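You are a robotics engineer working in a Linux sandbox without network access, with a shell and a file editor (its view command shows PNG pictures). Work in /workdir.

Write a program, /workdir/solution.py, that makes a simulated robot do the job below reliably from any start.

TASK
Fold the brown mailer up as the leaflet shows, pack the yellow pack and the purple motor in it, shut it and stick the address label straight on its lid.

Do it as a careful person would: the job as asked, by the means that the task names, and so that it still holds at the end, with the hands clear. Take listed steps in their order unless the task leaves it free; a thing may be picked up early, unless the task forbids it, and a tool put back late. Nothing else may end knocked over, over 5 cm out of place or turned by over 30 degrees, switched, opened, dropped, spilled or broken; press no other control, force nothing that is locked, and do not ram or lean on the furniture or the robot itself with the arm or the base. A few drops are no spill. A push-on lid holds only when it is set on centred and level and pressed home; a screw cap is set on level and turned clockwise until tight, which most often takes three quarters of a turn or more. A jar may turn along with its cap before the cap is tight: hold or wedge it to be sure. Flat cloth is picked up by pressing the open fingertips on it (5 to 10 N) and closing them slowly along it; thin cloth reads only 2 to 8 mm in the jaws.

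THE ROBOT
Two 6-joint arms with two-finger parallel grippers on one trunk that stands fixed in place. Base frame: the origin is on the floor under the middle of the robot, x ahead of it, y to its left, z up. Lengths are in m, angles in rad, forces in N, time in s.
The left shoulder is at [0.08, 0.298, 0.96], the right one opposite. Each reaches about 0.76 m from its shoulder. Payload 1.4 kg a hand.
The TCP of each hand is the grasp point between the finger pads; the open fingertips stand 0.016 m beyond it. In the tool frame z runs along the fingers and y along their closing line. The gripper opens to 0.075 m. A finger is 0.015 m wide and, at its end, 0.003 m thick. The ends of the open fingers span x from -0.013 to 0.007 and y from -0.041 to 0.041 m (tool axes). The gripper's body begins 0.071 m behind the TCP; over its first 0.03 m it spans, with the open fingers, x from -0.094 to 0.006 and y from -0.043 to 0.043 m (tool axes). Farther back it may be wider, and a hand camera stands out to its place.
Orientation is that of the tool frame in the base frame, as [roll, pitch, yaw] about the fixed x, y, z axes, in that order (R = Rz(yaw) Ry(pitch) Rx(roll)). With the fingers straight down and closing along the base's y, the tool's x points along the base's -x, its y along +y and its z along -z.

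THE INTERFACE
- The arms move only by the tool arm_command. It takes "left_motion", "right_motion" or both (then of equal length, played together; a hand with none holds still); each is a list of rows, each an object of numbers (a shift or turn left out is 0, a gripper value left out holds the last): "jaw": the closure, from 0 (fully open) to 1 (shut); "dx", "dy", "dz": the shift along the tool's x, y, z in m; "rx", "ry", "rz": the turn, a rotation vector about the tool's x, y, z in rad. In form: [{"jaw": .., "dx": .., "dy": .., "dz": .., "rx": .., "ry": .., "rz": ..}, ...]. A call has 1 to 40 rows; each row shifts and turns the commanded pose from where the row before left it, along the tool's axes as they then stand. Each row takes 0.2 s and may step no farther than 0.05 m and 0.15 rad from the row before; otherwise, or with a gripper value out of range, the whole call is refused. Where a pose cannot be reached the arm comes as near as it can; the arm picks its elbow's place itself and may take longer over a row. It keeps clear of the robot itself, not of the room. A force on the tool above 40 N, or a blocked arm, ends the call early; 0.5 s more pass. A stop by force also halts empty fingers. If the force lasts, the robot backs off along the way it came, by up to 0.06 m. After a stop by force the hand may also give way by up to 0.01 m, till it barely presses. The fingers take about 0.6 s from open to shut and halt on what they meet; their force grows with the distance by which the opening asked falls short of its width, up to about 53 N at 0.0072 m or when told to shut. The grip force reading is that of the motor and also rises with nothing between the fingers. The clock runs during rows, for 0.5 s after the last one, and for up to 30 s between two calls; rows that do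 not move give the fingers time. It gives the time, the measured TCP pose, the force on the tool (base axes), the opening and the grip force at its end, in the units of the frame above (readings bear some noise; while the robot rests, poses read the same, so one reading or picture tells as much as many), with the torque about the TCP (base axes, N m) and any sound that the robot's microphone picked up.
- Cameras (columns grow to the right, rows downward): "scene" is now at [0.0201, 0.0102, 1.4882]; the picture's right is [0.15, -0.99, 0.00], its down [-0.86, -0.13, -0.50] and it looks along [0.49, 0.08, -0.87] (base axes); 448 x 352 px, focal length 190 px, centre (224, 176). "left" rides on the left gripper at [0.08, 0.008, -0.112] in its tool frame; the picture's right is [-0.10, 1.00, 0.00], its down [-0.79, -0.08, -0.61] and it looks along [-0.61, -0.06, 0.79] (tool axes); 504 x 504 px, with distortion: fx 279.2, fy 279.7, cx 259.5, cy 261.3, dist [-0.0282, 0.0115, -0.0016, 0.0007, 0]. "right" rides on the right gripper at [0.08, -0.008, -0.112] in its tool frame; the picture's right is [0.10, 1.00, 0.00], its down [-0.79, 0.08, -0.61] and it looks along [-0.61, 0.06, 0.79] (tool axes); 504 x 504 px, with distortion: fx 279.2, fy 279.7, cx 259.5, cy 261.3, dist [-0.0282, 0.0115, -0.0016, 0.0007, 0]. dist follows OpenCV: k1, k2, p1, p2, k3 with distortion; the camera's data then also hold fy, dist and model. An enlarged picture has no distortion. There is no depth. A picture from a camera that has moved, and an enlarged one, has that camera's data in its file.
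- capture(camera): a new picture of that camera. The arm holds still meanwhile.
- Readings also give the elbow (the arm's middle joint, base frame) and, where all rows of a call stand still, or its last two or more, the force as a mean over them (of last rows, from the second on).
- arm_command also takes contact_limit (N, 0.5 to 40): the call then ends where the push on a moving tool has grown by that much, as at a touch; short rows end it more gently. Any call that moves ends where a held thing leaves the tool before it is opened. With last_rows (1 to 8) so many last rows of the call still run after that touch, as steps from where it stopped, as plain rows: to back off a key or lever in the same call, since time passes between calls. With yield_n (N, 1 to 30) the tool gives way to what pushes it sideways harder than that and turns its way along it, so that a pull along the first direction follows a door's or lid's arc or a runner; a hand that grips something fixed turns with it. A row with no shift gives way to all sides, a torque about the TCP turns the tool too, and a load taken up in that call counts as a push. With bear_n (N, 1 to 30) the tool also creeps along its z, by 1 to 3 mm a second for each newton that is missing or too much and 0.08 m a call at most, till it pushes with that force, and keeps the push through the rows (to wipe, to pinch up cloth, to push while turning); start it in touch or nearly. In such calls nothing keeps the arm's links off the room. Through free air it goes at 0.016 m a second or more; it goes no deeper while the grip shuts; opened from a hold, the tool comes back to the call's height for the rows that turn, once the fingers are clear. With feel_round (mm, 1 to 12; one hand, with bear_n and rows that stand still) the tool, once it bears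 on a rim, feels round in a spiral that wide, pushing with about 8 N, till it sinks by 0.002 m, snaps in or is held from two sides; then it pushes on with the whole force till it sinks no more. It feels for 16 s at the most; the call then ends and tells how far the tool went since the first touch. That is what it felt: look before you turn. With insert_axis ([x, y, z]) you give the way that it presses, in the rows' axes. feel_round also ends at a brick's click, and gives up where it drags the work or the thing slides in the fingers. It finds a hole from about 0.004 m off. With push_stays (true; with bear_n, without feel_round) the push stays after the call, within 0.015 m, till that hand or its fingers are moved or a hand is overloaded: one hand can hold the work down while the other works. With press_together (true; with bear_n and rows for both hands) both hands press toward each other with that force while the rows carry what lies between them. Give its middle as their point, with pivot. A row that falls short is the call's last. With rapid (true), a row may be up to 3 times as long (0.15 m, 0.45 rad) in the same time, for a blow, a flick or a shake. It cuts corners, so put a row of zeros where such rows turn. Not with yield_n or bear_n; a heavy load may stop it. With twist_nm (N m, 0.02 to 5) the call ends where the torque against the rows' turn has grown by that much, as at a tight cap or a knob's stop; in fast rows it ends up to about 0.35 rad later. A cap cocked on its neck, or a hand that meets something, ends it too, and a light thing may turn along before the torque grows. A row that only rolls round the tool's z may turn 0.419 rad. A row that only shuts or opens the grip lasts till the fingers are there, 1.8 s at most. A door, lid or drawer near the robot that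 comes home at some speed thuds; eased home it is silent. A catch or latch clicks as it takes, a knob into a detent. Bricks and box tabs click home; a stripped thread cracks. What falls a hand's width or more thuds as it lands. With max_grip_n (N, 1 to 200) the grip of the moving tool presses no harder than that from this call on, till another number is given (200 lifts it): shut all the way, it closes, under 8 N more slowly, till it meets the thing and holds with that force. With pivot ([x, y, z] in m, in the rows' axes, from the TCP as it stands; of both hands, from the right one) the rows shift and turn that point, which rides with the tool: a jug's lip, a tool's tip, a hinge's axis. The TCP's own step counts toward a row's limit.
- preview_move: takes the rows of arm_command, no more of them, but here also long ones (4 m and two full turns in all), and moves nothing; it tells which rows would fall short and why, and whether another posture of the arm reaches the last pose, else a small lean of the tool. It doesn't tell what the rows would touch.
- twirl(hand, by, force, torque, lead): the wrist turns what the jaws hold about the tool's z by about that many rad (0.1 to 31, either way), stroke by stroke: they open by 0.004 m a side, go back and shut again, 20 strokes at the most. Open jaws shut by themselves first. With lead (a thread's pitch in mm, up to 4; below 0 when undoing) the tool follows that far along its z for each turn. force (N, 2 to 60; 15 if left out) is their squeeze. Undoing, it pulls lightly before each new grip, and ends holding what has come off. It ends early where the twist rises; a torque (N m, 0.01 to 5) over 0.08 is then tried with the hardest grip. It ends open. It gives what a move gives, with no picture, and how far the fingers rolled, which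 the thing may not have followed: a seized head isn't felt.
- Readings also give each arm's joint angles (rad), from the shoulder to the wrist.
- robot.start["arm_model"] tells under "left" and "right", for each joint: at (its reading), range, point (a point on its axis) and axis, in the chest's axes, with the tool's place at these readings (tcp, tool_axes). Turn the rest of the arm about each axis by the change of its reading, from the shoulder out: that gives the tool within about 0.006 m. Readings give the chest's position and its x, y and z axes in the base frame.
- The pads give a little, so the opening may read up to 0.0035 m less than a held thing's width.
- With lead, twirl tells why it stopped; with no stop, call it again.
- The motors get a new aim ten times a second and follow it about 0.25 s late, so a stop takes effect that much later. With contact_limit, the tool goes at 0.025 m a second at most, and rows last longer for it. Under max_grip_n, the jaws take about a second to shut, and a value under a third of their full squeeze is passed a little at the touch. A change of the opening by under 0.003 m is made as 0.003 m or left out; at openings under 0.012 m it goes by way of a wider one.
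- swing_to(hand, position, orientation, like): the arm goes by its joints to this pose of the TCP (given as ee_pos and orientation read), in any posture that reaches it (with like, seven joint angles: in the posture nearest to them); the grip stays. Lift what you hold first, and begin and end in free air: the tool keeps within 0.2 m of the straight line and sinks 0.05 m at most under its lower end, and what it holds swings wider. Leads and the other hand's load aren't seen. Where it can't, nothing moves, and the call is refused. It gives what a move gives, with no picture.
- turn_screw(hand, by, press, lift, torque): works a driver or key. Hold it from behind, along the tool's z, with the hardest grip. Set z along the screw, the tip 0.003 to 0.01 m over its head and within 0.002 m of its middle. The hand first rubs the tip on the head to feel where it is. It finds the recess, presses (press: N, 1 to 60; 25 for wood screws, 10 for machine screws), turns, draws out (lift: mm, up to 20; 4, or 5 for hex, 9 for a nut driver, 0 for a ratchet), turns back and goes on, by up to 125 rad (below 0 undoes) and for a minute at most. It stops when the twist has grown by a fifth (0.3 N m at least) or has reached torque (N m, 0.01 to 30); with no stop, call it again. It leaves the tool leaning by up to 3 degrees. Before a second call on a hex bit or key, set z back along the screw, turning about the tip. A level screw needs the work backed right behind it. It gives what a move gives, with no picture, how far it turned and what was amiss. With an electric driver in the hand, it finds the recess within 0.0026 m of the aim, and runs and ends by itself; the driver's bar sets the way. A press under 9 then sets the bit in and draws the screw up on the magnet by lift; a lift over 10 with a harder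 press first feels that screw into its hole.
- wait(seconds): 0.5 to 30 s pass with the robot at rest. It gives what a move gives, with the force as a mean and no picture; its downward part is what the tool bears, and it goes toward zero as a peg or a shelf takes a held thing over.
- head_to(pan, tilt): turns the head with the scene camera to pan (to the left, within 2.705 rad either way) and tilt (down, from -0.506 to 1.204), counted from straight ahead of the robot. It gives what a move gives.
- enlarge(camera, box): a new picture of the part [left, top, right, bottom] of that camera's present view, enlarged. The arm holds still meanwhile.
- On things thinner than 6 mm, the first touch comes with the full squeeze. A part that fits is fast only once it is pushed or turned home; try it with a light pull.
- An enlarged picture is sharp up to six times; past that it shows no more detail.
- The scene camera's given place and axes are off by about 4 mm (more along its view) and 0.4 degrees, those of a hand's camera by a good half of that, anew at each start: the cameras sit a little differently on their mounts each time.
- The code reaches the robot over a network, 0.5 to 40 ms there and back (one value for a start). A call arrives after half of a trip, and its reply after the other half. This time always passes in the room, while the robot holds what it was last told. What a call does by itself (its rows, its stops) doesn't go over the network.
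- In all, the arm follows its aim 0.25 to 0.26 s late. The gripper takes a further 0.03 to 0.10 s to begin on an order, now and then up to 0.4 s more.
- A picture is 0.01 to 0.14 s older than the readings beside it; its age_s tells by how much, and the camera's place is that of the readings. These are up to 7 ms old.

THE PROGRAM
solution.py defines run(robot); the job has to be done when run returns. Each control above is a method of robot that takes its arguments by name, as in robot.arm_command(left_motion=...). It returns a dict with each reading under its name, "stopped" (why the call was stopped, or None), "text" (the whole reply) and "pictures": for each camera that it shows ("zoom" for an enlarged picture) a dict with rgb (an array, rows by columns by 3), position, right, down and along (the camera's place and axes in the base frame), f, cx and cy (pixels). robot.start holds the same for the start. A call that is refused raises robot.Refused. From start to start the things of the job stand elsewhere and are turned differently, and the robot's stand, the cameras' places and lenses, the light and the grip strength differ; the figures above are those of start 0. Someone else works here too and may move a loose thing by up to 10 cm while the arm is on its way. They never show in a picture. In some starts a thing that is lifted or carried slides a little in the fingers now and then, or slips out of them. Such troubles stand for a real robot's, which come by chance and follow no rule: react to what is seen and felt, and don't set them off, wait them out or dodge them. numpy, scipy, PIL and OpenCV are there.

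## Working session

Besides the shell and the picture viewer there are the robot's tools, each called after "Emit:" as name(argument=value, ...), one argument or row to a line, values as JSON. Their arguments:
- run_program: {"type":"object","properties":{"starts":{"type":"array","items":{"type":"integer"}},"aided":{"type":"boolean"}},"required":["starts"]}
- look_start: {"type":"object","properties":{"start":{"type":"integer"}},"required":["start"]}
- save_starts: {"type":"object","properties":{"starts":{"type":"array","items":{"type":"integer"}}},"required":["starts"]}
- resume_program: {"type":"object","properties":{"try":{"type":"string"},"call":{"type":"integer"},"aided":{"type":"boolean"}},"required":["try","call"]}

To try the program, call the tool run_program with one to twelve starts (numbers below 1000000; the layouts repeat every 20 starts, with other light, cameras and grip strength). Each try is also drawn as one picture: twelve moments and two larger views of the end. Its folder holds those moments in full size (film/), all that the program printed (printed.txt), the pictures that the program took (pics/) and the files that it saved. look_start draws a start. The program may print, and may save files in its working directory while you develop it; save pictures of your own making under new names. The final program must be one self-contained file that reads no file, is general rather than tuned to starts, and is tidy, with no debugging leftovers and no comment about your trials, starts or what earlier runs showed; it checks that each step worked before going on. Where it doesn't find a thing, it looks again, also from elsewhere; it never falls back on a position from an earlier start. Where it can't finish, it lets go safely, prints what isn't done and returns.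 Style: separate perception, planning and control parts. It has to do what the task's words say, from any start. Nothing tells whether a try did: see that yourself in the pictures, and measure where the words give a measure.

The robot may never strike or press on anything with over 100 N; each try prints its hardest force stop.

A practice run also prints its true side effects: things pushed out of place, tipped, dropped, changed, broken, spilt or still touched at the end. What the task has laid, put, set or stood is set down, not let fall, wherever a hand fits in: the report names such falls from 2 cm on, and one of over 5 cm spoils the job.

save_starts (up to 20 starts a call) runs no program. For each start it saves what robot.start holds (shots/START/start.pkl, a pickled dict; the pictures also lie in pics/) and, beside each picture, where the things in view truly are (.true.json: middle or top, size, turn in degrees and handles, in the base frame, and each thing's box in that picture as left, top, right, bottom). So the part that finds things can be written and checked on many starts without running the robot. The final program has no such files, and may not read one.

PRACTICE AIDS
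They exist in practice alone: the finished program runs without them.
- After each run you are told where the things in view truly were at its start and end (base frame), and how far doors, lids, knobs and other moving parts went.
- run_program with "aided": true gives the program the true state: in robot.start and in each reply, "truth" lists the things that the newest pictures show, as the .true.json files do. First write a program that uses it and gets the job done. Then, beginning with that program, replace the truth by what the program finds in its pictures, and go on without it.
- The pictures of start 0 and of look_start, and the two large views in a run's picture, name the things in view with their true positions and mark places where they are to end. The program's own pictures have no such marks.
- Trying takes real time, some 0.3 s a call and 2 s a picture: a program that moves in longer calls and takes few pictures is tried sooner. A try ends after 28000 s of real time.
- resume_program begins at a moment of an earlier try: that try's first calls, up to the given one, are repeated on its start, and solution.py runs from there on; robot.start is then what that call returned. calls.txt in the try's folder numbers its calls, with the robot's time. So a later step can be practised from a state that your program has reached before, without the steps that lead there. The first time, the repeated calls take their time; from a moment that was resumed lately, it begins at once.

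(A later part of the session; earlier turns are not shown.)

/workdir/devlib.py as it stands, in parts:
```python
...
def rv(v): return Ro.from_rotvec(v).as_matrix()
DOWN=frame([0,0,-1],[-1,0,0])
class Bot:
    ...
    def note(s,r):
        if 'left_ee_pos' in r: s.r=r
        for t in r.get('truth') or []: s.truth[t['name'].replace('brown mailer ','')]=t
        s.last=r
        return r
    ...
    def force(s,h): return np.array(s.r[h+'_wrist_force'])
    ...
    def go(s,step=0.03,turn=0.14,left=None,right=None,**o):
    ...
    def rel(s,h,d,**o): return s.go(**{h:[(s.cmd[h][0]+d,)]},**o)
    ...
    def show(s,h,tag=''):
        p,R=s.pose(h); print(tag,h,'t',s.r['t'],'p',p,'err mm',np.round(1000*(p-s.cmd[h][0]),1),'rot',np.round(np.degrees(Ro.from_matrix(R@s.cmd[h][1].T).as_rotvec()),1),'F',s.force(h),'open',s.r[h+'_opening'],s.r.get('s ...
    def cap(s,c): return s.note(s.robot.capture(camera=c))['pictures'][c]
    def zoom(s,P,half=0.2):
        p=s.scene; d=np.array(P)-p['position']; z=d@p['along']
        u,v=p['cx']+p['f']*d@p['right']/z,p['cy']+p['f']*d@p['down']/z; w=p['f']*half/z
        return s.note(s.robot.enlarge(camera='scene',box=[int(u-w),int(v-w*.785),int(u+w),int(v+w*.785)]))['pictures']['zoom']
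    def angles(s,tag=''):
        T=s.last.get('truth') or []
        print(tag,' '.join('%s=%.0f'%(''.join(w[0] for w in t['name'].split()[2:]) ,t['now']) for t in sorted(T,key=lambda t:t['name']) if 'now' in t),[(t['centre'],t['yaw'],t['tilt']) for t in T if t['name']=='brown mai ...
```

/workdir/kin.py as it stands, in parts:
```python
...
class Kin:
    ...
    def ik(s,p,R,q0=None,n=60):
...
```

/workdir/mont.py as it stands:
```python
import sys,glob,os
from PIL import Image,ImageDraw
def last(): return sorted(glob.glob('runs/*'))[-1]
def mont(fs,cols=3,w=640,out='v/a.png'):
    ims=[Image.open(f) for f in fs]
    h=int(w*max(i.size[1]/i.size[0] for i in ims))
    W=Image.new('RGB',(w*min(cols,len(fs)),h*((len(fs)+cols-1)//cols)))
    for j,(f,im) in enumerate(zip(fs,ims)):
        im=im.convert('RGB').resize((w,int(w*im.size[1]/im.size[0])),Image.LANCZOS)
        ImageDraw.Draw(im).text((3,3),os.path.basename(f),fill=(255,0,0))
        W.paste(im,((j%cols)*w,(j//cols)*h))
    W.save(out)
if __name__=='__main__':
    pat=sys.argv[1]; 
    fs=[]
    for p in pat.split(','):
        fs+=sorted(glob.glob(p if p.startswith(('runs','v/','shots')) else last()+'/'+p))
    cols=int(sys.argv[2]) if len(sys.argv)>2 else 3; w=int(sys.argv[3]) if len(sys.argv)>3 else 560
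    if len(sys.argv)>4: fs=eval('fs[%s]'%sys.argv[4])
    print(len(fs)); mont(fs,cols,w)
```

Emit:
run_program(
  starts=[3],
)

```text
start 3: the program ran to its end; ended at 117 s after 61 calls; force stops 0; side effects: none; picture: runs/007_start3/film.png
truly, at the start (base frame, m): brown mailer middle [0.415, -0.01, 0.75], turned -90.0 degrees; yellow pack middle [0.58, 0.354, 0.762], turned -41.0 degrees; brown mailer inside top [0.419, -0.01, 0.752], turned -90.0 degrees; purple motor middle [0.569, 0.187, 0.767], turned 68.0 degrees; address label middle [0.418, -0.325, 0.824], turned -90.0 degrees; brown mailer left inner wall middle [0.415, 0.177, 0.75], turned to -0.0 degrees (shut 90.0, open 0.0); brown mailer left wall top middle [0.415, 0.142, 0.75], turned to -0.0 degrees (shut 90.0, open 0.0); brown mailer right front ear middle [0.332, -0.113, 0.75], turned to -0.0 degrees (shut 90.0, open 0.0); brown mailer left front ear middle [0.332, 0.093, 0.75], turned to -0.0 degrees (shut 90.0, open 0.0); brown mailer left outer wall middle [0.415, 0.106, 0.75], turned to -0.0 degrees (shut 90.0, open 0.0); brown mailer right wall top middle [0.415, -0.162, 0.75], turned to -0.0 degrees (shut 90.0, open 0.0); brown mailer right outer wall middle [0.415, -0.126, 0.75], turned to 0.0 degrees (shut 90.0, open 0.0); brown mailer right inner wall middle [0.415, -0.197, 0.75], turned to -0.0 degrees (shut 90.0, open 0.0); brown mailer front wall middle [0.331, -0.01, 0.75], turned to 0.0 degrees (shut 90.0, open 0.0); brown mailer left back ear middle [0.498, 0.093, 0.75], turned to 0.0 degrees (shut 90.0, open 0.0); brown mailer right back ear middle [0.498, -0.113, 0.75], turned to 0.0 degrees (shut 90.0, open 0.0)
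truly, at the end (base frame, m): brown mailer middle [0.415, -0.01, 0.75], turned -90.0 degrees; yellow pack middle [0.58, 0.354, 0.762], turned -41.0 degrees; brown mailer inside top [0.419, -0.01, 0.752], turned -90.0 degrees; purple motor middle [0.569, 0.187, 0.767], turned 68.0 degrees; address label middle [0.418, -0.325, 0.824], turned -90.0 degrees; brown mailer left inner wall middle [0.415, 0.177, 0.75], turned to 0.0 degrees (shut 90.0, open 0.0); brown mailer left wall top middle [0.415, 0.142, 0.75], turned to 0.0 degrees (shut 90.0, open 0.0); brown mailer left outer wall middle [0.415, 0.106, 0.75], turned to 0.0 degrees (shut 90.0, open 0.0); brown mailer left front ear middle [0.332, 0.093, 0.75], turned to -0.0 degrees (shut 90.0, open 0.0); brown mailer left back ear middle [0.498, 0.093, 0.75], turned to 0.0 degrees (shut 90.0, open 0.0); label feeder middle [0.461, -0.325, 0.786], turned -90.0 degrees; brown mailer front wall middle [0.331, -0.01, 0.75], turned to 0.0 degrees (shut 90.0, open 0.0); brown mailer left lid wing middle [0.581, 0.086, 0.75], turned to 0.0 degrees (shut 90.0, open 0.0); brown mailer right inner wall middle [0.415, -0.197, 0.75], turned to 0.0 degrees (shut 90.0, open 0.0); brown mailer right wall top middle [0.415, -0.162, 0.75], turned to 0.0 degrees (shut 90.0, open 0.0); parcel board middle [0.49, -0.01, 0.744], turned -90.0 degrees
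truly, parts that move: brown mailer left inner wall turns from 90 (shut) to 0 (open) degrees: -0 at the start, -0 to -0 on the way, 0 at the end; brown mailer left wall top turns from 90 (shut) to 0 (open) degrees: -0 at the start, -0 to -0 on the way, 0 at the end; brown mailer right front ear turns from 90 (shut) to 0 (open) degrees: -0 at the start, -0 to -0 on the way, -0 at the end; brown mailer left front ear turns from 90 (shut) to 0 (open) degrees: -0 at the start, -0 to -0 on the way, -0 at the end; brown mailer left outer wall turns from 90 (shut) to 0 (open) degrees: -0 at the start, -0 to -0 on the way, 0 at the end; brown mailer right wall top turns from 90 (shut) to 0 (open) degrees: -0 at the start, -0 to -0 on the way, 0 at the end; brown mailer right outer wall turns from 90 (shut) to 0 (open) degrees: 0 at the start, 0 to 0 on the way, 0 at the end; brown mailer right inner wall turns from 90 (shut) to 0 (open) degrees: -0 at the start, -0 to -0 on the way, 0 at the end
y0 jaw 0 n [-0.     0.006  1.   ] support mm 17.6 [-0.5  0.5  1.3]
y15 jaw 0 n [0.    0.254 0.967] support mm 27.6 [-0.6  0.2  0.4]
y30 jaw 0 n [-0.     0.503  0.865] support mm 38.6 [-0.8  0.1  0.6]
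y45 jaw 0 n [-0.002  0.704  0.71 ] support mm 46.5 [ 0.2 -0.5  1.1]
y60 jaw 0 n [-0.     0.867  0.499] support mm 51.9 [-0.6  0.1  0. ]
y75 jaw 0 n [0.005 0.965 0.264] support mm 55.0 [-0.2  0.1 -0.5]
y0 jaw 1 n [-0.004 -0.004  1.   ] support mm 16.5 [-0.2  0.2  0.4]
y15 jaw 1 n [0.002 0.258 0.966] support mm 18.9 [-0.3  0.2  0.8]
y30 jaw 1 n [-0.002  0.5    0.866] support mm 20.4 [-0.1  0.   1.2]
y45 jaw 1 n [0.005 0.709 0.705] support mm 20.1 [-0.1 -0.1  0.8]
y60 jaw 1 n [-0.002  0.865  0.501] support mm 19.0 [-0.2  0.  -1. ]
y75 jaw 1 n [0.    0.964 0.267] support mm 53.6 [ 0.4 -0.1  0.8]
x75 jaw 1 n [0.962 0.005 0.272] support mm 68.6 [ 0.3  0.3 -0.4]
x60 jaw 1 n [ 0.869 -0.008  0.495] support mm 29.5 [0.1 0.8 0.9]
x45 jaw 1 n [ 0.71  -0.001  0.705] support mm 23.6 [-0.5 -1.   1.5]
x30 jaw 1 n [0.499 0.003 0.866] support mm 21.9 [-0.7 -0.1  1.5]
x15 jaw 1 n [ 0.259 -0.002  0.966] support mm 18.7 [ 0.3 -0.1  0.2]
x-15 jaw 1 n [-0.262 -0.001  0.965] support mm 99.0 [-1.2  0.2 -0.4]
x-30 jaw 1 n [-0.503  0.003  0.864] support mm 50.3 [-0.2  0.2 -0.4]
x-45 jaw 1 n [-0.561  0.001  0.828] support mm 95.2 [ 1.2 -0.3 -0.2]
```

```bash
cd /workdir; sed -i "s/'%s=%.0f'/'%s=%.1f'/" devlib.py; cat > solution.py <<'EOF'
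exec(open('/workdir/devlib.py').read())
def run(robot):
    b=Bot(robot); b.scene=robot.start['pictures']['scene']
    c=np.array([0.415,-0.01,0.752])
    RR=rv([0.5,0,0])@DOWN
    RL=rv([-0.87,0,0])@DOWN
    tip=np.array([0,0.039,0.016]); 
    def T(p,R=RL): return (np.array(p)-R@tip,R)
    b.go(left=[T(c+[0,0.235,0.1])],right=[(c+[0,-0.03,0.12],RR,1)])
    b.go(right=[(c+[0,-0.03,0.03],RR)],left=[T(c+[-0.028,0.235,0.02])]); 
    b.go(right=[(c+[0,-0.03,-0.015],RR)],step=0.008); b.show('right')
    b.go(left=[T(c+[-0.028,0.235,-0.008])],step=0.005); b.show('left')
    b.cap('left')
    def ang(): print('     ',[(t['name'][18:],t['now']) for t in b.last['truth'] if 'left' in t['name'] and 'wall' in t['name']],[t['centre'] for t in b.last['truth'] if t['name']=='brown mailer'])
    for k in range(6):
        b.rel('left',[0,-0.007,0]); b.show('left'); ang()
    b.cap('left')
    for k in range(8):
        b.rel('left',[0,0,0.004]); b.show('left'); ang()
    b.cap('left');b.zoom(c+[0,0.1,0],0.25); b.angles()
EOF
```

```text
(no output)
```

Emit:
run_program(
  starts=[3],
  aided=true,
)

```text
start 3: the program ran to its end; ended at 17 s after 22 calls; force stops 0; side effects: motor mailer is still touched; motor mailer left inner is still touched; picture: runs/008_start3/film.png
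truly, at the start (base frame, m): brown mailer middle [0.415, -0.01, 0.75], turned -90.0 degrees; yellow pack middle [0.58, 0.354, 0.762], turned -41.0 degrees; brown mailer inside top [0.419, -0.01, 0.752], turned -90.0 degrees; purple motor middle [0.569, 0.187, 0.767], turned 68.0 degrees; address label middle [0.418, -0.325, 0.824], turned -90.0 degrees; brown mailer left inner wall middle [0.415, 0.177, 0.75], turned to -0.0 degrees (shut 90.0, open 0.0); brown mailer left wall top middle [0.415, 0.142, 0.75], turned to -0.0 degrees (shut 90.0, open 0.0); brown mailer right front ear middle [0.332, -0.113, 0.75], turned to -0.0 degrees (shut 90.0, open 0.0); brown mailer left front ear middle [0.332, 0.093, 0.75], turned to -0.0 degrees (shut 90.0, open 0.0); brown mailer left outer wall middle [0.415, 0.106, 0.75], turned to -0.0 degrees (shut 90.0, open 0.0); brown mailer right wall top middle [0.415, -0.162, 0.75], turned to -0.0 degrees (shut 90.0, open 0.0); brown mailer right outer wall middle [0.415, -0.126, 0.75], turned to 0.0 degrees (shut 90.0, open 0.0); brown mailer right inner wall middle [0.415, -0.197, 0.75], turned to -0.0 degrees (shut 90.0, open 0.0); brown mailer front wall middle [0.331, -0.01, 0.75], turned to 0.0 degrees (shut 90.0, open 0.0); brown mailer left back ear middle [0.498, 0.093, 0.75], turned to 0.0 degrees (shut 90.0, open 0.0); brown mailer right back ear middle [0.498, -0.113, 0.75], turned to 0.0 degrees (shut 90.0, open 0.0)
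truly, at the end (base frame, m): brown mailer middle [0.415, -0.01, 0.75], turned -90.0 degrees; yellow pack middle [0.58, 0.354, 0.762], turned -41.0 degrees; brown mailer inside top [0.419, -0.01, 0.752], turned -90.0 degrees; purple motor middle [0.569, 0.187, 0.767], turned 68.0 degrees; address label middle [0.418, -0.325, 0.824], turned -90.0 degrees; brown mailer left inner wall middle [0.415, 0.176, 0.76], turned to 4.7 degrees (shut 90.0, open 0.0); brown mailer left wall top middle [0.415, 0.142, 0.753], turned to 4.9 degrees (shut 90.0, open 0.0); brown mailer right outer wall middle [0.415, -0.126, 0.75], turned to 0.0 degrees (shut 90.0, open 0.0); parcel board middle [0.49, -0.01, 0.744], turned -90.0 degrees; brown mailer back wall middle [0.499, -0.01, 0.75], turned to -0.0 degrees (shut 90.0, open 0.0); brown mailer front wall middle [0.331, -0.01, 0.75], turned to 0.0 degrees (shut 90.0, open 0.0); brown mailer left outer wall middle [0.415, 0.106, 0.752], turned to 2.1 degrees (shut 90.0, open 0.0); brown mailer right back ear middle [0.498, -0.113, 0.75], turned to 0.0 degrees (shut 90.0, open 0.0); brown mailer right front ear middle [0.333, -0.113, 0.75], turned to 0.0 degrees (shut 90.0, open 0.0); brown mailer right wall top middle [0.415, -0.162, 0.75], turned to -0.0 degrees (shut 90.0, open 0.0); brown mailer left front ear middle [0.333, 0.092, 0.75], turned to 0.0 degrees (shut 90.0, open 0.0)
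truly, parts that move: brown mailer left inner wall turns from 90 (shut) to 0 (open) degrees: -0 at the start, -0 to 4.7 on the way, 4.7 at the end; brown mailer left wall top turns from 90 (shut) to 0 (open) degrees: -0 at the start, -0 to 4.9 on the way, 4.9 at the end; brown mailer right front ear turns from 90 (shut) to 0 (open) degrees: -0 at the start, -0 to -0 on the way, 0 at the end; brown mailer left front ear turns from 90 (shut) to 0 (open) degrees: -0 at the start, -0 to -0 on the way, 0 at the end; brown mailer left outer wall turns from 90 (shut) to 0 (open) degrees: -0 at the start, -0 to 2.1 on the way, 2.1 at the end; brown mailer right wall top turns from 90 (shut) to 0 (open) degrees: -0 at the start, -0 to -0 on the way, -0 at the end; brown mailer right outer wall turns from 90 (shut) to 0 (open) degrees: 0 at the start, 0 to 0 on the way, 0 at the end; brown mailer right inner wall turns from 90 (shut) to 0 (open) degrees: -0 at the start, -0 to -0 on the way, -0 at the end
 open 0.0749 
      [('inner wall', -0.0), ('wall top', -0.0), ('outer wall', 0.0)] [[0.415, -0.01, 0.75]]
 left t 9.3 p [0.3906 0.1923 0.7877] err mm [3.6 8.2 3.6] rot [ 0.4 -0.2  1. ] F [0.9 5.8 4. ] open 0.0749 
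      [('inner wall', -0.0), ('wall top', -0.0), ('outer wall', -0.0)] [[0.415, -0.01, 0.75]]
 left t 10.1 p [0.3922 0.1911 0.7875] err mm [ 5.2 14.   3.4] rot [ 1.5 -0.2  1.4] F [0.9 7.1 6.4] open 0.0749 
      [('inner wall', -0.0), ('wall top', -0.0), ('outer wall', -0.0)] [[0.415, -0.01, 0.75]]
 left t 10.8 p [0.3935 0.1892 0.7874] err mm [ 6.5 19.1  3.3] rot [ 2.8 -0.2  1.9] F [ 0.9 10.2  5. ] open 0.0749 
      [('inner wall', -0.0), ('wall top', 0.0), ('outer wall', -0.0)] [[0.415, -0.01, 0.75]]
 left t 11.5 p [0.3935 0.1894 0.7877] err mm [ 6.5 19.3 -0.4] rot [ 2.8 -0.2  1.9] F [-0.6  8.1  4.4] open 0.0749 
      [('inner wall', -0.0), ('wall top', 0.0), ('outer wall', -0.0)] [[0.415, -0.01, 0.75]]
 left t 12.2 p [0.3933 0.1891 0.788 ] err mm [ 6.3 19.  -4.1] rot [ 3.4 -0.4  1.6] F [0.8 7.5 2.9] open 0.0749 
      [('inner wall', -0.0), ('wall top', -0.0), ('outer wall', -0.0)] [[0.415, -0.01, 0.75]]
 left t 12.9 p [0.3929 0.1886 0.7885] err mm [ 5.9 18.5 -7.6] rot [ 3.9 -0.6  1.4] F [ 3.5  8.1 -1.2] open 0.0749 
      [('inner wall', -0.0), ('wall top', -0.0), ('outer wall', 0.0)] [[0.415, -0.01, 0.75]]
 left t 13.6 p [0.3927 0.1889 0.7899] err mm [  5.7  18.8 -10.2] rot [ 3.9 -0.6  1.3] F [ 1.7  5.5 -0.5] open 0.0749 
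      [('inner wall', 0.3), ('wall top', 0.3), ('outer wall', 0.2)] [[0.415, -0.01, 0.75]]
 left t 14.3 p [0.3922 0.1885 0.7943] err mm [ 5.2 18.4 -9.8] rot [ 3.9 -0.9  1.2] F [ 1.1  6.4 -1.4] open 0.0749 
      [('inner wall', 2.1), ('wall top', 2.1), ('outer wall', 0.2)] [[0.415, -0.01, 0.75]]
 left t 15.1 p [0.3923 0.188  0.7974] err mm [  5.3  17.9 -10.7] rot [ 4.  -0.9  1.2] F [0.6 5.3 0.1] open 0.0749 
      [('inner wall', 3.4), ('wall top', 3.4), ('outer wall', 0.3)] [[0.415, -0.01, 0.75]]
 left t 15.8 p [0.3919 0.1875 0.8014] err mm [  4.9  17.4 -10.7] rot [ 4.  -1.1  1. ] F [-0.5  5.8 -1.6] open 0.0749 
      [('inner wall', 4.7), ('wall top', 4.6), ('outer wall', 0.7)] [[0.415, -0.01, 0.75]]
 left t 16.5 p [0.3916 0.187  0.8054] err mm [  4.6  16.9 -10.7] rot [ 4.  -1.1  0.9] F [-0.1  5.3  0.4] open 0.0749 
      [('inner wall', 4.7), ('wall top', 4.9), ('outer wall', 2.1)] [[0.415, -0.01, 0.75]]
 bw=-0.0 fw=0.0 lfe=0.0 liw=4.7 low=2.1 lwt=4.9 rbe=0.0 rfe=0.0 row=0.0 rwt=-0.0 [([0.415, -0.01, 0.75], -90.0, 0)]
```

```bash
cd /workdir; head -12 runs/008*/printed.txt; python3 mont.py 'pics/*zoom.png,pics/0[0-9][1-9]*left.png' 4 450
```

```text
 right t 4.8 p [ 0.415  -0.0378  0.7673] err mm [ 0.   2.2 30.3] rot [ 2.3  1.  -0.1] F [-2.1 -5.7 11.9] open 0.0 
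 left t 6.5 p [0.3872 0.2121 0.7869] err mm [0.2 0.  2.8] rot [ 0.3 -0.3 -0.1] F [0.  0.8 3. ] open 0.0749 
 left t 7.2 p [0.3884 0.2081 0.7872] err mm [1.4 3.  3.1] rot [-0.1 -0.   0.5] F [1.4 1.5 2.3] open 0.0749 
      [('inner wall', -0.0), ('wall top', -0.0), ('outer wall', 0.0)] [[0.415, -0.01, 0.75]]
 left t 7.9 p [0.3891 0.2013 0.7873] err mm [2.1 3.2 3.2] rot [0.  0.  0.6] F [0.4 0.7 0.7] open 0.0749 
      [('inner wall', -0.0), ('wall top', -0.0), ('outer wall', 0.0)] [[0.415, -0.01, 0.75]]
 left t 8.6 p [0.3892 0.195  0.7872] err mm [2.2 3.9 3.1] rot [-0.  -0.   0.6] F [0.5 1.2 1.8] open 0.0749 
      [('inner wall', -0.0), ('wall top', -0.0), ('outer wall', 0.0)] [[0.415, -0.01, 0.75]]
 left t 9.3 p [0.3906 0.1923 0.7877] err mm [3.6 8.2 3.6] rot [ 0.4 -0.2  1. ] F [0.9 5.8 4. ] open 0.0749 
      [('inner wall', -0.0), ('wall top', -0.0), ('outer wall', -0.0)] [[0.415, -0.01, 0.75]]
 left t 10.1 p [0.3922 0.1911 0.7875] err mm [ 5.2 14.   3.4] rot [ 1.5 -0.2  1.4] F [0.9 7.1 6.4] open 0.0749 
      [('inner wall', -0.0), ('wall top', -0.0), ('outer wall', -0.0)] [[0.415, -0.01, 0.75]]
4
```

View /workdir/v/a.png

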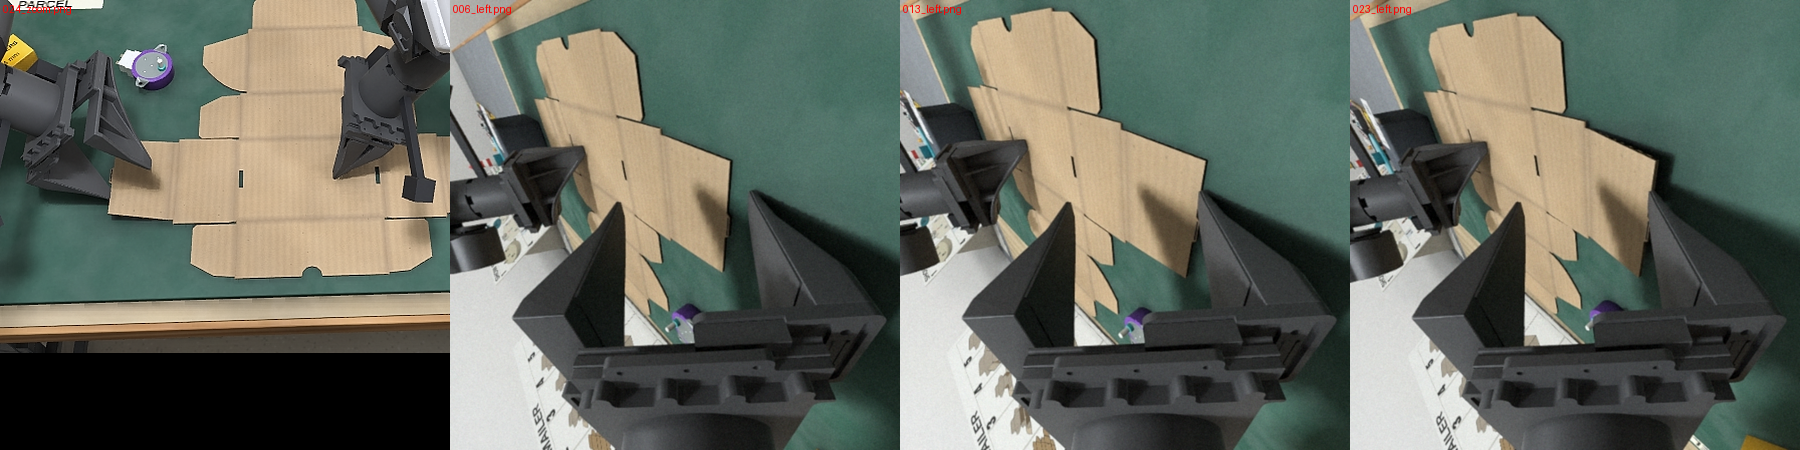

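```bash
cd /workdir; cat >> devlib.py <<'EOF'
exec(open('/workdir/kin.py').read())
def now(b,*names): 
    T={t['name'].replace('brown mailer ',''):t for t in b.last.get('truth') or []}
    return ' '.join('%s=%s'%(''.join(w[0] for w in n.split()),T[n]['now'] if n in T else '?') for n in names)+' '+str([(T[n]['centre'],T[n]['yaw'],T[n]['tilt']) for n in ['brown mailer'] if n in T])
EOF
cat > solution.py <<'EOF'
exec(open('/workdir/devlib.py').read())
def run(robot):
    b=Bot(robot); b.scene=robot.start['pictures']['scene']
    c=np.array([0.415,-0.01,0.752])
    RR=rv([0.6,0,0])@rv([0,-0.3,0])@DOWN
    RL=rv([0,-0.75,0])@rv([0,0,-np.pi/2])@DOWN
    tip=np.array([0,-0.039,0.016]); 
    print(RL, Kin(robot.start,'left').ik(c+[-0.13,0.04,0.03],RL))
    def T(p,R=RL): return (np.array(p)-R@tip,R)
    hinge=c+[-0.0515,0.04,-0.0015]
    def arc(a,r): a=np.radians(a); return hinge+[-r*np.cos(a),0,r*np.sin(a)]
    b.go(left=[T(c+[-0.135,0.04,0.1])],right=[(c+[0.04,-0.065,0.12],RR,1)])
    b.go(right=[(c+[0.04,-0.065,0.03],RR)],left=[T(c+[-0.128,0.04,0.02])]); 
    b.go(right=[(c+[0.04,-0.065,-0.015],RR)],step=0.008); b.show('right')
    b.go(left=[T(c+[-0.128,0.04,-0.01])],step=0.005); b.show('left')
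    b.cap('left')
    b.go(left=[T(arc(0,0.05)-[0,0,0.005])],step=0.005); b.show('left')
    for a in (10,20,30,40,50):
        b.go(left=[T(arc(a,0.05))],step=0.005); b.show('left');print(now(b,'front wall'))
    b.cap('left')
    b.go(left=[T(arc(50,0.085))],step=0.005); print('released',now(b,'front wall'))
    b.note(robot.wait(seconds=5)); print('5s',now(b,'front wall'))
    tip=np.array([0,0,0.016])
    b.go(left=[(b.cmd['left'][0]+[-0.04,0,0],RL),T(arc(10,0.1))+(1,),T(arc(10,0.1))])
    b.go(left=[T(arc(8,0.055))],step=0.01)
    b.cap('left')
    for top in (60,90,110,130,150):
        b.go(left=[T(arc(a,0.05)) for a in range(20,top+1,10)]); print(top,now(b,'front wall'),b.force('left'))
        b.go(left=[T(arc(a,0.05)) for a in range(top,19,-10)]); print('   back',now(b,'front wall'))
        b.note(robot.wait(seconds=10)); print('   10s',now(b,'front wall'))
    b.cap('left');b.zoom(c,0.25); b.angles()
EOF
```

```text
(no output)
```

Emit:
run_program(
  starts=[3],
  aided=true,
)

```text
start 3: the program ran to its end; ended at 102 s after 34 calls; force stops 0; side effects: motor mailer is still touched; picture: runs/009_start3/film.png
truly, at the start (base frame, m): brown mailer middle [0.415, -0.01, 0.75], turned -90.0 degrees; yellow pack middle [0.58, 0.354, 0.762], turned -41.0 degrees; brown mailer inside top [0.419, -0.01, 0.752], turned -90.0 degrees; purple motor middle [0.569, 0.187, 0.767], turned 68.0 degrees; address label middle [0.418, -0.325, 0.824], turned -90.0 degrees; brown mailer left inner wall middle [0.415, 0.177, 0.75], turned to -0.0 degrees (shut 90.0, open 0.0); brown mailer left wall top middle [0.415, 0.142, 0.75], turned to -0.0 degrees (shut 90.0, open 0.0); brown mailer right front ear middle [0.332, -0.113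, 0.75], turned to -0.0 degrees (shut 90.0, open 0.0); brown mailer left front ear middle [0.332, 0.093, 0.75], turned to -0.0 degrees (shut 90.0, open 0.0); brown mailer left outer wall middle [0.415, 0.106, 0.75], turned to -0.0 degrees (shut 90.0, open 0.0); brown mailer right wall top middle [0.415, -0.162, 0.75], turned to -0.0 degrees (shut 90.0, open 0.0); brown mailer right outer wall middle [0.415, -0.126, 0.75], turned to 0.0 degrees (shut 90.0, open 0.0); brown mailer right inner wall middle [0.415, -0.197, 0.75], turned to -0.0 degrees (shut 90.0, open 0.0); brown mailer front wall middle [0.331, -0.01, 0.75], turned to 0.0 degrees (shut 90.0, open 0.0); brown mailer left back ear middle [0.498, 0.093, 0.75], turned to 0.0 degrees (shut 90.0, open 0.0); brown mailer right back ear middle [0.498, -0.113, 0.75], turned to 0.0 degrees (shut 90.0, open 0.0)
truly, at the end (base frame, m): brown mailer middle [0.434, 0.0, 0.75], turned -101.0 degrees; yellow pack middle [0.58, 0.354, 0.762], turned -41.0 degrees; brown mailer inside top [0.438, -0.001, 0.752], turned -101.0 degrees; purple motor middle [0.569, 0.188, 0.767], turned 68.0 degrees; address label middle [0.418, -0.325, 0.824], turned -90.0 degrees; brown mailer right back ear middle [0.496, -0.117, 0.75], turned to 0.0 degrees (shut 90.0, open 0.0); brown mailer front wall middle [0.352, 0.016, 0.75], turned to 0.0 degrees (shut 90.0, open 0.0); parcel board middle [0.49, -0.01, 0.744], turned -90.0 degrees; brown mailer right outer wall middle [0.412, -0.114, 0.75], turned to 0.0 degrees (shut 90.0, open 0.0); brown mailer back wall middle [0.517, -0.017, 0.75], turned to 0.0 degrees (shut 90.0, open 0.0); brown mailer left front ear middle [0.373, 0.116, 0.75], turned to 0.0 degrees (shut 90.0, open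 0.0); brown mailer right wall top middle [0.405, -0.149, 0.75], turned to -0.0 degrees (shut 90.0, open 0.0); brown mailer right lid wing middle [0.579, -0.127, 0.75], turned to 0.0 degrees (shut 90.0, open 0.0); brown mailer right inner wall middle [0.398, -0.184, 0.75], turned to -0.0 degrees (shut 90.0, open 0.0); brown mailer lid middle [0.598, -0.033, 0.75], turned to -0.0 degrees (shut 90.0, open 0.0); brown mailer right front ear middle [0.334, -0.085, 0.75], turned to 0.0 degrees (shut 90.0, open 0.0)
truly, parts that move: brown mailer left inner wall turns from 90 (shut) to 0 (open) degrees: -0 at the start, -0 to -0 on the way, -0 at the end; brown mailer left wall top turns from 90 (shut) to 0 (open) degrees: -0 at the start, -0 to -0 on the way, -0 at the end; brown mailer right front ear turns from 90 (shut) to 0 (open) degrees: -0 at the start, -0 to -0 on the way, 0 at the end; brown mailer left front ear turns from 90 (shut) to 0 (open) degrees: -0 at the start, -0 to -0 on the way, 0 at the end; brown mailer left outer wall turns from 90 (shut) to 0 (open) degrees: -0 at the start, -0 to -0 on the way, -0 at the end; brown mailer right wall top turns from 90 (shut) to 0 (open) degrees: -0 at the start, -0 to -0 on the way, -0 at the end; brown mailer right outer wall turns from 90 (shut) to 0 (open) degrees: 0 at the start, 0 to 0 on the way, 0 at the end; brown mailer right inner wall turns from 90 (shut) to 0 (open) degrees: -0 at the start, -0 to -0 on the way, -0 at the end
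[[-0.      0.7317  0.6816]
 [ 1.      0.      0.    ]
 [-0.      0.6816 -0.7317]] (array([ 1.229 ,  0.5844,  2.1823,  0.0724,  2.2681, -0.4525]), np.float64(2.9585232485465694e-06))
 right t 6.0 p [ 0.4597 -0.0672  0.7686] err mm [ 4.7  7.8 31.6] rot [ 4.2 -0.3  1.1] F [-3.9 -5.5 11.4] open 0.0 
 left t 7.7 p [0.3026 0.0295 0.7944] err mm [-2.  -0.5 14.1] rot [ 0.7 -1.2 -0.3] F [-5.4  1.7  9.7] open 0.0749 
 left t 9.4 p [0.3325 0.0291 0.7952] err mm [ 1.4 -0.9 11.4] rot [ 0.5 -1.6 -0.2] F [-2.6 -1.1  4.6] open 0.0749 
 left t 10.5 p [0.3311 0.0316 0.7965] err mm [-0.8  1.6 -1. ] rot [ 0.9 -0.4 -0.1] F [-0.6 -0.2 -0.7] open 0.0749 
fw=0.0 [([0.434, -0.001, 0.75], -101.0, 0)]
 left t 11.4 p [0.3336 0.0317 0.8038] err mm [-0.5  1.7 -2.1] rot [0.5 0.1 0. ] F [-0.2  0.9  0.1] open 0.0749 
fw=0.0 [([0.434, -0.001, 0.75], -101.0, 0)]
 left t 12.3 p [0.3376 0.0311 0.8112] err mm [-0.2  1.1 -2.6] rot [0.3 0.1 0.1] F [-0.4 -2.3 -1.3] open 0.0749 
fw=0.0 [([0.434, -0.001, 0.75], -101.0, 0)]
 left t 13.3 p [0.3419 0.0302 0.8178] err mm [-0.9  0.2 -3.1] rot [0.3 0.1 0. ] F [-0.2  0.1 -0.6] open 0.0749 
fw=0.0 [([0.434, -0.001, 0.75], -101.0, 0)]
 left t 14.2 p [0.3484 0.0314 0.8242] err mm [-0.6  1.4 -2.9] rot [0.4 0.2 0. ] F [-0.5 -1.6 -0.5] open 0.0749 
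fw=0.0 [([0.434, -0.001, 0.75], -101.0, 0)]
released fw=0.0 [([0.434, -0.001, 0.75], -101.0, 0)]
5s fw=0.0 [([0.434, -0.001, 0.75], -101.0, 0)]
60 fw=0.0 [([0.434, -0.001, 0.75], -101.0, 0)] [-0.5 -0.1 -0.3]
   back fw=0.0 [([0.434, -0.001, 0.75], -101.0, 0)]
   10s fw=0.0 [([0.434, -0.001, 0.75], -101.0, 0)]
90 fw=0.0 [([0.434, -0.001, 0.75], -101.0, 0)] [-1.4 -0.5 -0.4]
   back fw=0.0 [([0.434, -0.001, 0.75], -101.0, 0)]
   10s fw=0.0 [([0.434, -0.001, 0.75], -101.0, 0)]
110 fw=0.0 [([0.434, -0.001, 0.75], -101.0, 0)] [-0.9  0.8  0.5]
   back fw=0.0 [([0.434, -0.001, 0.75], -101.0, 0)]
   10s fw=0.0 [([0.434, -0.001, 0.75], -101.0, 0)]
130 fw=0.0 [([0.434, -0.001, 0.75], -101.0, 0)] [-0.9  1.2  0.3]
   back fw=0.0 [([0.434, 0.0, 0.75], -101.0, 0)]
   10s fw=0.0 [([0.434, 0.0, 0.75], -101.0, 0)]
150 fw=0.0 [([0.434, 0.0, 0.75], -101.0, 0)] [-0.6  0.9  0.8]
   back fw=0.0 [([0.434, 0.0, 0.75], -101.0, 0)]
   10s fw=0.0 [([0.434, 0.0, 0.75], -101.0, 0)]
 bw=0.0 fw=0.0 lfe=0.0 l=-0.0 rbe=0.0 rfe=0.0 riw=-0.0 rlw=0.0 row=0.0 rwt=-0.0 [([0.434, 0.0, 0.75], -101.0, 0)]
```

```bash
cd /workdir; head -16 runs/009*/printed.txt; python3 mont.py 'pics/*zoom.png,pics/0[0-9][1-9]*left.png' 5 400
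```

```text
[[-0.      0.7317  0.6816]
 [ 1.      0.      0.    ]
 [-0.      0.6816 -0.7317]] (array([ 1.229 ,  0.5844,  2.1823,  0.0724,  2.2681, -0.4525]), np.float64(2.9585232485465694e-06))
 right t 6.0 p [ 0.4597 -0.0672  0.7686] err mm [ 4.7  7.8 31.6] rot [ 4.2 -0.3  1.1] F [-3.9 -5.5 11.4] open 0.0 
 left t 7.7 p [0.3026 0.0295 0.7944] err mm [-2.  -0.5 14.1] rot [ 0.7 -1.2 -0.3] F [-5.4  1.7  9.7] open 0.0749 
 left t 9.4 p [0.3325 0.0291 0.7952] err mm [ 1.4 -0.9 11.4] rot [ 0.5 -1.6 -0.2] F [-2.6 -1.1  4.6] open 0.0749 
 left t 10.5 p [0.3311 0.0316 0.7965] err mm [-0.8  1.6 -1. ] rot [ 0.9 -0.4 -0.1] F [-0.6 -0.2 -0.7] open 0.0749 
fw=0.0 [([0.434, -0.001, 0.75], -101.0, 0)]
 left t 11.4 p [0.3336 0.0317 0.8038] err mm [-0.5  1.7 -2.1] rot [0.5 0.1 0. ] F [-0.2  0.9  0.1] open 0.0749 
fw=0.0 [([0.434, -0.001, 0.75], -101.0, 0)]
 left t 12.3 p [0.3376 0.0311 0.8112] err mm [-0.2  1.1 -2.6] rot [0.3 0.1 0.1] F [-0.4 -2.3 -1.3] open 0.0749 
fw=0.0 [([0.434, -0.001, 0.75], -101.0, 0)]
 left t 13.3 p [0.3419 0.0302 0.8178] err mm [-0.9  0.2 -3.1] rot [0.3 0.1 0. ] F [-0.2  0.1 -0.6] open 0.0749 
fw=0.0 [([0.434, -0.001, 0.75], -101.0, 0)]
 left t 14.2 p [0.3484 0.0314 0.8242] err mm [-0.6  1.4 -2.9] rot [0.4 0.2 0. ] F [-0.5 -1.6 -0.5] open 0.0749 
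fw=0.0 [([0.434, -0.001, 0.75], -101.0, 0)]
4
```

View /workdir/v/a.png

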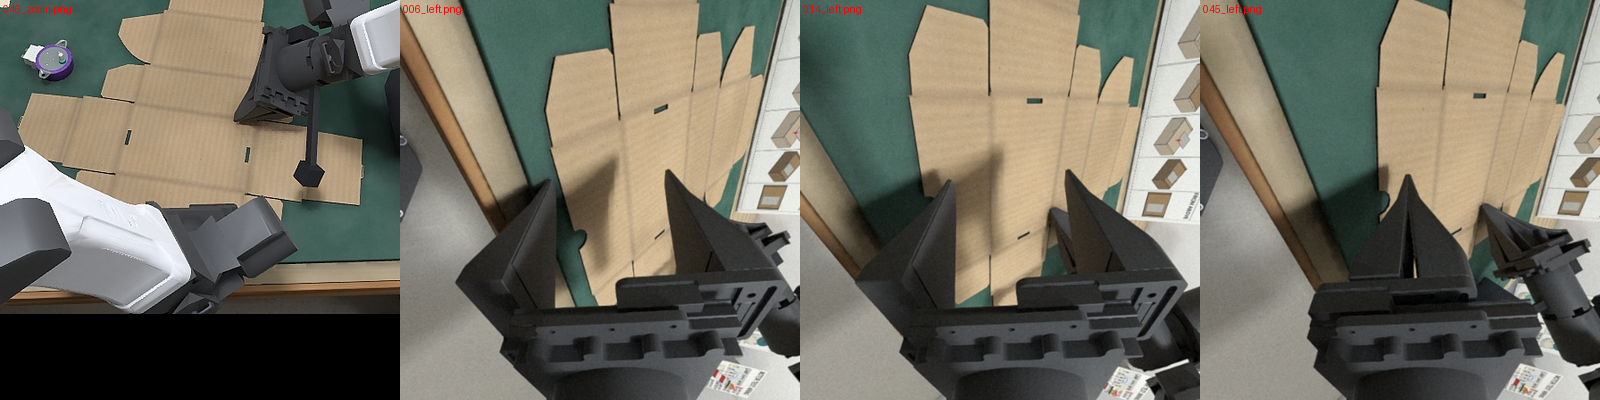

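```bash
cd /workdir; sed -i 's/c+\[0.04,-0.065,/c+[0.075,0.015,/g; s/,0.04,0.1\]/,0.025,0.1]/; s/-0.128,0.04/-0.128,0.025/g; s/-0.0515,0.04/-0.0515,0.025/; s/rv(\[0,-0.3,0\])@DOWN/rv([0,0.1,0])@DOWN/; s/RR=rv(\[0.6/RR=rv([0.75/' solution.py; sed -i 's/c+\[0.075,0.015,-0.015\]/c+[0.075,0.015,-0.025]/' solution.py; python3 - <<'EOF'
exec(open('/workdir/devlib.py').read())
s=pickle.load(open('shots/3/start.pkl','rb'))
print(Kin(s,'right').ik(np.array([0.49,0.005,0.76]),rv([0.75,0,0])@rv([0,0.1,0])@DOWN))
EOF
```

```text
(array([0.3789, 1.2917, 0.853 , 0.783 , 0.8406, 0.4214]), np.float64(2.5798802258049097e-07))
```

Emit:
run_program(
  starts=[3],
  aided=true,
)

```text
start 3: the program ran to its end; ended at 102 s after 34 calls; force stops 0; side effects: motor mailer back is still touched; picture: runs/010_start3/film.png
truly, at the start (base frame, m): brown mailer middle [0.415, -0.01, 0.75], turned -90.0 degrees; yellow pack middle [0.58, 0.354, 0.762], turned -41.0 degrees; brown mailer inside top [0.419, -0.01, 0.752], turned -90.0 degrees; purple motor middle [0.569, 0.187, 0.767], turned 68.0 degrees; address label middle [0.418, -0.325, 0.824], turned -90.0 degrees; brown mailer left inner wall middle [0.415, 0.177, 0.75], turned to -0.0 degrees (shut 90.0, open 0.0); brown mailer left wall top middle [0.415, 0.142, 0.75], turned to -0.0 degrees (shut 90.0, open 0.0); brown mailer right front ear middle [0.332, -0.113, 0.75], turned to -0.0 degrees (shut 90.0, open 0.0); brown mailer left front ear middle [0.332, 0.093, 0.75], turned to -0.0 degrees (shut 90.0, open 0.0); brown mailer left outer wall middle [0.415, 0.106, 0.75], turned to -0.0 degrees (shut 90.0, open 0.0); brown mailer right wall top middle [0.415, -0.162, 0.75], turned to -0.0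 degrees (shut 90.0, open 0.0); brown mailer right outer wall middle [0.415, -0.126, 0.75], turned to 0.0 degrees (shut 90.0, open 0.0); brown mailer right inner wall middle [0.415, -0.197, 0.75], turned to -0.0 degrees (shut 90.0, open 0.0); brown mailer front wall middle [0.331, -0.01, 0.75], turned to 0.0 degrees (shut 90.0, open 0.0); brown mailer left back ear middle [0.498, 0.093, 0.75], turned to 0.0 degrees (shut 90.0, open 0.0); brown mailer right back ear middle [0.498, -0.113, 0.75], turned to 0.0 degrees (shut 90.0, open 0.0)
truly, at the end (base frame, m): brown mailer middle [0.427, -0.007, 0.75], turned -91.0 degrees; yellow pack middle [0.58, 0.354, 0.762], turned -41.0 degrees; brown mailer inside top [0.431, -0.007, 0.752], turned -91.0 degrees; purple motor middle [0.569, 0.187, 0.767], turned 68.0 degrees; brown mailer back wall middle [0.512, -0.009, 0.75], turned to 0.0 degrees (shut 90.0, open 0.0); parcel board middle [0.49, -0.01, 0.744], turned -90.0 degrees; brown mailer front wall middle [0.344, -0.005, 0.75], turned to -0.0 degrees (shut 90.0, open 0.0); brown mailer left front ear middle [0.347, 0.098, 0.75], turned to 0.0 degrees (shut 90.0, open 0.0); brown mailer left back ear middle [0.512, 0.094, 0.75], turned to 0.0 degrees (shut 90.0, open 0.0); brown mailer lid middle [0.594, -0.011, 0.75], turned to 0.0 degrees (shut 90.0, open 0.0); brown mailer left lid wing middle [0.596, 0.085, 0.75], turned to 0.0 degrees (shut 90.0, open 0.0); brown mailer right back ear middle [0.507, -0.111, 0.75], turned to 0.0 degrees (shut 90.0, open 0.0); brown mailer left outer wall middle [0.43, 0.109, 0.75], turned to 0.0 degrees (shut 90.0, open 0.0); brown mailer right lid wing middle [0.591, -0.107, 0.75], turned to 0.0 degrees (shut 90.0, open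 0.0); brown mailer right front ear middle [0.342, -0.107, 0.75], turned to 0.0 degrees (shut 90.0, open 0.0); brown mailer right outer wall middle [0.425, -0.123, 0.75], turned to -0.0 degrees (shut 90.0, open 0.0)
truly, parts that move: brown mailer left inner wall turns from 90 (shut) to 0 (open) degrees: -0 at the start, -0 to -0 on the way, -0 at the end; brown mailer left wall top turns from 90 (shut) to 0 (open) degrees: -0 at the start, -0 to -0 on the way, -0 at the end; brown mailer right front ear turns from 90 (shut) to 0 (open) degrees: -0 at the start, -0 to -0 on the way, 0 at the end; brown mailer left front ear turns from 90 (shut) to 0 (open) degrees: -0 at the start, -0 to -0 on the way, 0 at the end; brown mailer left outer wall turns from 90 (shut) to 0 (open) degrees: -0 at the start, -0 to -0 on the way, 0 at the end; brown mailer right wall top turns from 90 (shut) to 0 (open) degrees: -0 at the start, -0 to -0 on the way, -0 at the end; brown mailer right outer wall turns from 90 (shut) to 0 (open) degrees: 0 at the start, 0 to 0 on the way, -0 at the end; brown mailer right inner wall turns from 90 (shut) to 0 (open) degrees: -0 at the start, -0 to -0 on the way, -0 at the end
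[[-0.      0.7317  0.6816]
 [ 1.      0.      0.    ]
 [-0.      0.6816 -0.7317]] (array([ 1.229 ,  0.5844,  2.1823,  0.0724,  2.2681, -0.4525]), np.float64(2.9585232485465694e-06))
 right t 6.3 p [0.4954 0.0144 0.766 ] err mm [ 5.4  9.4 39. ] rot [ 5.  -0.2  0.3] F [-3.2 -3.3  8.6] open 0.0 
 left t 8.0 p [0.3033 0.0138 0.7941] err mm [-1.3 -1.2 13.8] rot [ 0.3 -1.1 -0.4] F [-5.1  1.7  9.6] open 0.0749 
 left t 9.7 p [0.3227 0.012  0.7948] err mm [-8.4 -3.  11. ] rot [ 0.6 -0.2 -1.4] F [-6.2  2.2  7.5] open 0.0749 
 left t 10.8 p [0.3238 0.0155 0.7953] err mm [-8.1  0.5 -2.2] rot [ 1.3  0.6 -1.1] F [-3.9 -1.7  1.6] open 0.0749 
fw=-0.0 [([0.428, -0.007, 0.75], -91.0, 0)]
 left t 11.7 p [0.3255 0.0194 0.7962] err mm [-8.6  4.4 -9.7] rot [ 1.3  2.1 -0.8] F [-1.6  0.  -0.4] open 0.0749 
fw=-0.0 [([0.428, -0.007, 0.75], -91.0, 0)]
 left t 12.6 p [0.3351 0.0141 0.8084] err mm [-2.7 -0.9 -5.4] rot [-0.3  1.  -0.5] F [-0.3  0.8  0. ] open 0.0749 
fw=-0.0 [([0.428, -0.007, 0.75], -91.0, 0)]
 left t 13.6 p [0.3408 0.0137 0.8162] err mm [-2.  -1.3 -4.7] rot [-0.3  0.7 -0.4] F [ 0.5 -0.3  0.7] open 0.0749 
fw=-0.0 [([0.428, -0.007, 0.75], -91.0, 0)]
 left t 14.5 p [0.3477 0.0149 0.8235] err mm [-1.3 -0.1 -3.6] rot [-0.1  0.4 -0.3] F [-0.4  0.4  0. ] open 0.0749 
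fw=-0.0 [([0.428, -0.007, 0.75], -91.0, 0)]
released fw=-0.0 [([0.428, -0.007, 0.75], -91.0, 0)]
5s fw=-0.0 [([0.428, -0.007, 0.75], -91.0, 0)]
60 fw=-0.0 [([0.428, -0.007, 0.75], -91.0, 0)] [-0.2  0.3 -1.6]
   back fw=-0.0 [([0.428, -0.007, 0.75], -91.0, 0)]
   10s fw=-0.0 [([0.427, -0.007, 0.75], -91.0, 0)]
90 fw=-0.0 [([0.427, -0.007, 0.75], -91.0, 0)] [-0.8  1.3  0.4]
   back fw=-0.0 [([0.427, -0.007, 0.75], -91.0, 0)]
   10s fw=-0.0 [([0.427, -0.007, 0.75], -91.0, 0)]
110 fw=-0.0 [([0.427, -0.007, 0.75], -91.0, 0)] [0.  0.7 0.4]
   back fw=-0.0 [([0.427, -0.007, 0.75], -91.0, 0)]
   10s fw=-0.0 [([0.427, -0.007, 0.75], -91.0, 0)]
130 fw=-0.0 [([0.427, -0.007, 0.75], -91.0, 0)] [-0.5  0.1 -0.6]
   back fw=-0.0 [([0.427, -0.007, 0.75], -91.0, 0)]
   10s fw=-0.0 [([0.427, -0.007, 0.75], -91.0, 0)]
150 fw=-0.0 [([0.427, -0.007, 0.75], -91.0, 0)] [-0.2  0.7  1.1]
   back fw=-0.0 [([0.427, -0.007, 0.75], -91.0, 0)]
   10s fw=-0.0 [([0.427, -0.007, 0.75], -91.0, 0)]
 bw=0.0 fw=-0.0 lbe=0.0 lfe=0.0 llw=0.0 low=0.0 l=0.0 rbe=0.0 rfe=0.0 rlw=0.0 [([0.427, -0.007, 0.75], -91.0, 0)]
```

```bash
cd /workdir; cat > solution.py <<'EOF'
exec(open('/workdir/devlib.py').read())
def run(robot):
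    b=Bot(robot); b.scene=robot.start['pictures']['scene']
    c=np.array([0.415,-0.01,0.752])
    RR=rv([0.75,0,0])@rv([0,0.1,0])@DOWN
    RL=rv([0,-0.87,0])@rv([0,0,-np.pi/2])@DOWN
    tip=np.array([0,-0.039,0.016]); 
    def T(p,R=RL): return (np.array(p)-R@tip,R)
    hinge=c+[-0.0515,0.025,-0.0015]
    def arc(a,r): a=np.radians(a); return hinge+[-r*np.cos(a),0,r*np.sin(a)]
    b.go(left=[T(c+[-0.135,0.025,0.1])],right=[(c+[0.075,0.015,0.12],RR,1)])
    b.go(right=[(c+[0.075,0.015,0.03],RR)],left=[T(c+[-0.128,0.025,0.02])]); 
    b.go(right=[(c+[0.075,0.015,-0.04],RR)],step=0.008); b.show('right')
    b.go(left=[T(c+[-0.128,0.025,-0.004])],step=0.005); b.show('left')
    b.go(left=[T(arc(0,0.04)-[0,0,0.003])],right=[(c+[0.06,0.015,-0.04],RR)],step=0.005); b.show('left');b.show('right')
    b.cap('left')
    for a in (10,20,30,40,50):
        b.go(left=[T(arc(a,0.065)+[0.025*np.cos(np.radians(a/2)),0,0])],step=0.005); b.show('left');print(now(b,'front wall'))
    b.cap('left')
    b.go(left=[T(arc(50,0.09))],step=0.005); print('released',now(b,'front wall'))
    b.note(robot.wait(seconds=5)); print('5s',now(b,'front wall'))
    tip=np.array([0,0,0.016])
    b.go(left=[(b.cmd['left'][0]+[-0.04,0,0],RL),T(arc(10,0.1))+(1,),T(arc(10,0.1))])
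    b.go(left=[T(arc(8,0.055))],step=0.01)
    b.cap('left')
    for top in (60,90,110,130,150):
        b.go(left=[T(arc(a,0.05)) for a in range(20,top+1,10)]); print(top,now(b,'front wall'),b.force('left'))
        b.go(left=[T(arc(a,0.05)) for a in range(top,19,-10)]); print('   back',now(b,'front wall'))
        b.note(robot.wait(seconds=10)); print('   10s',now(b,'front wall'))
    b.cap('left');b.zoom(c,0.25); b.angles()
EOF
```

```text
(no output)
```

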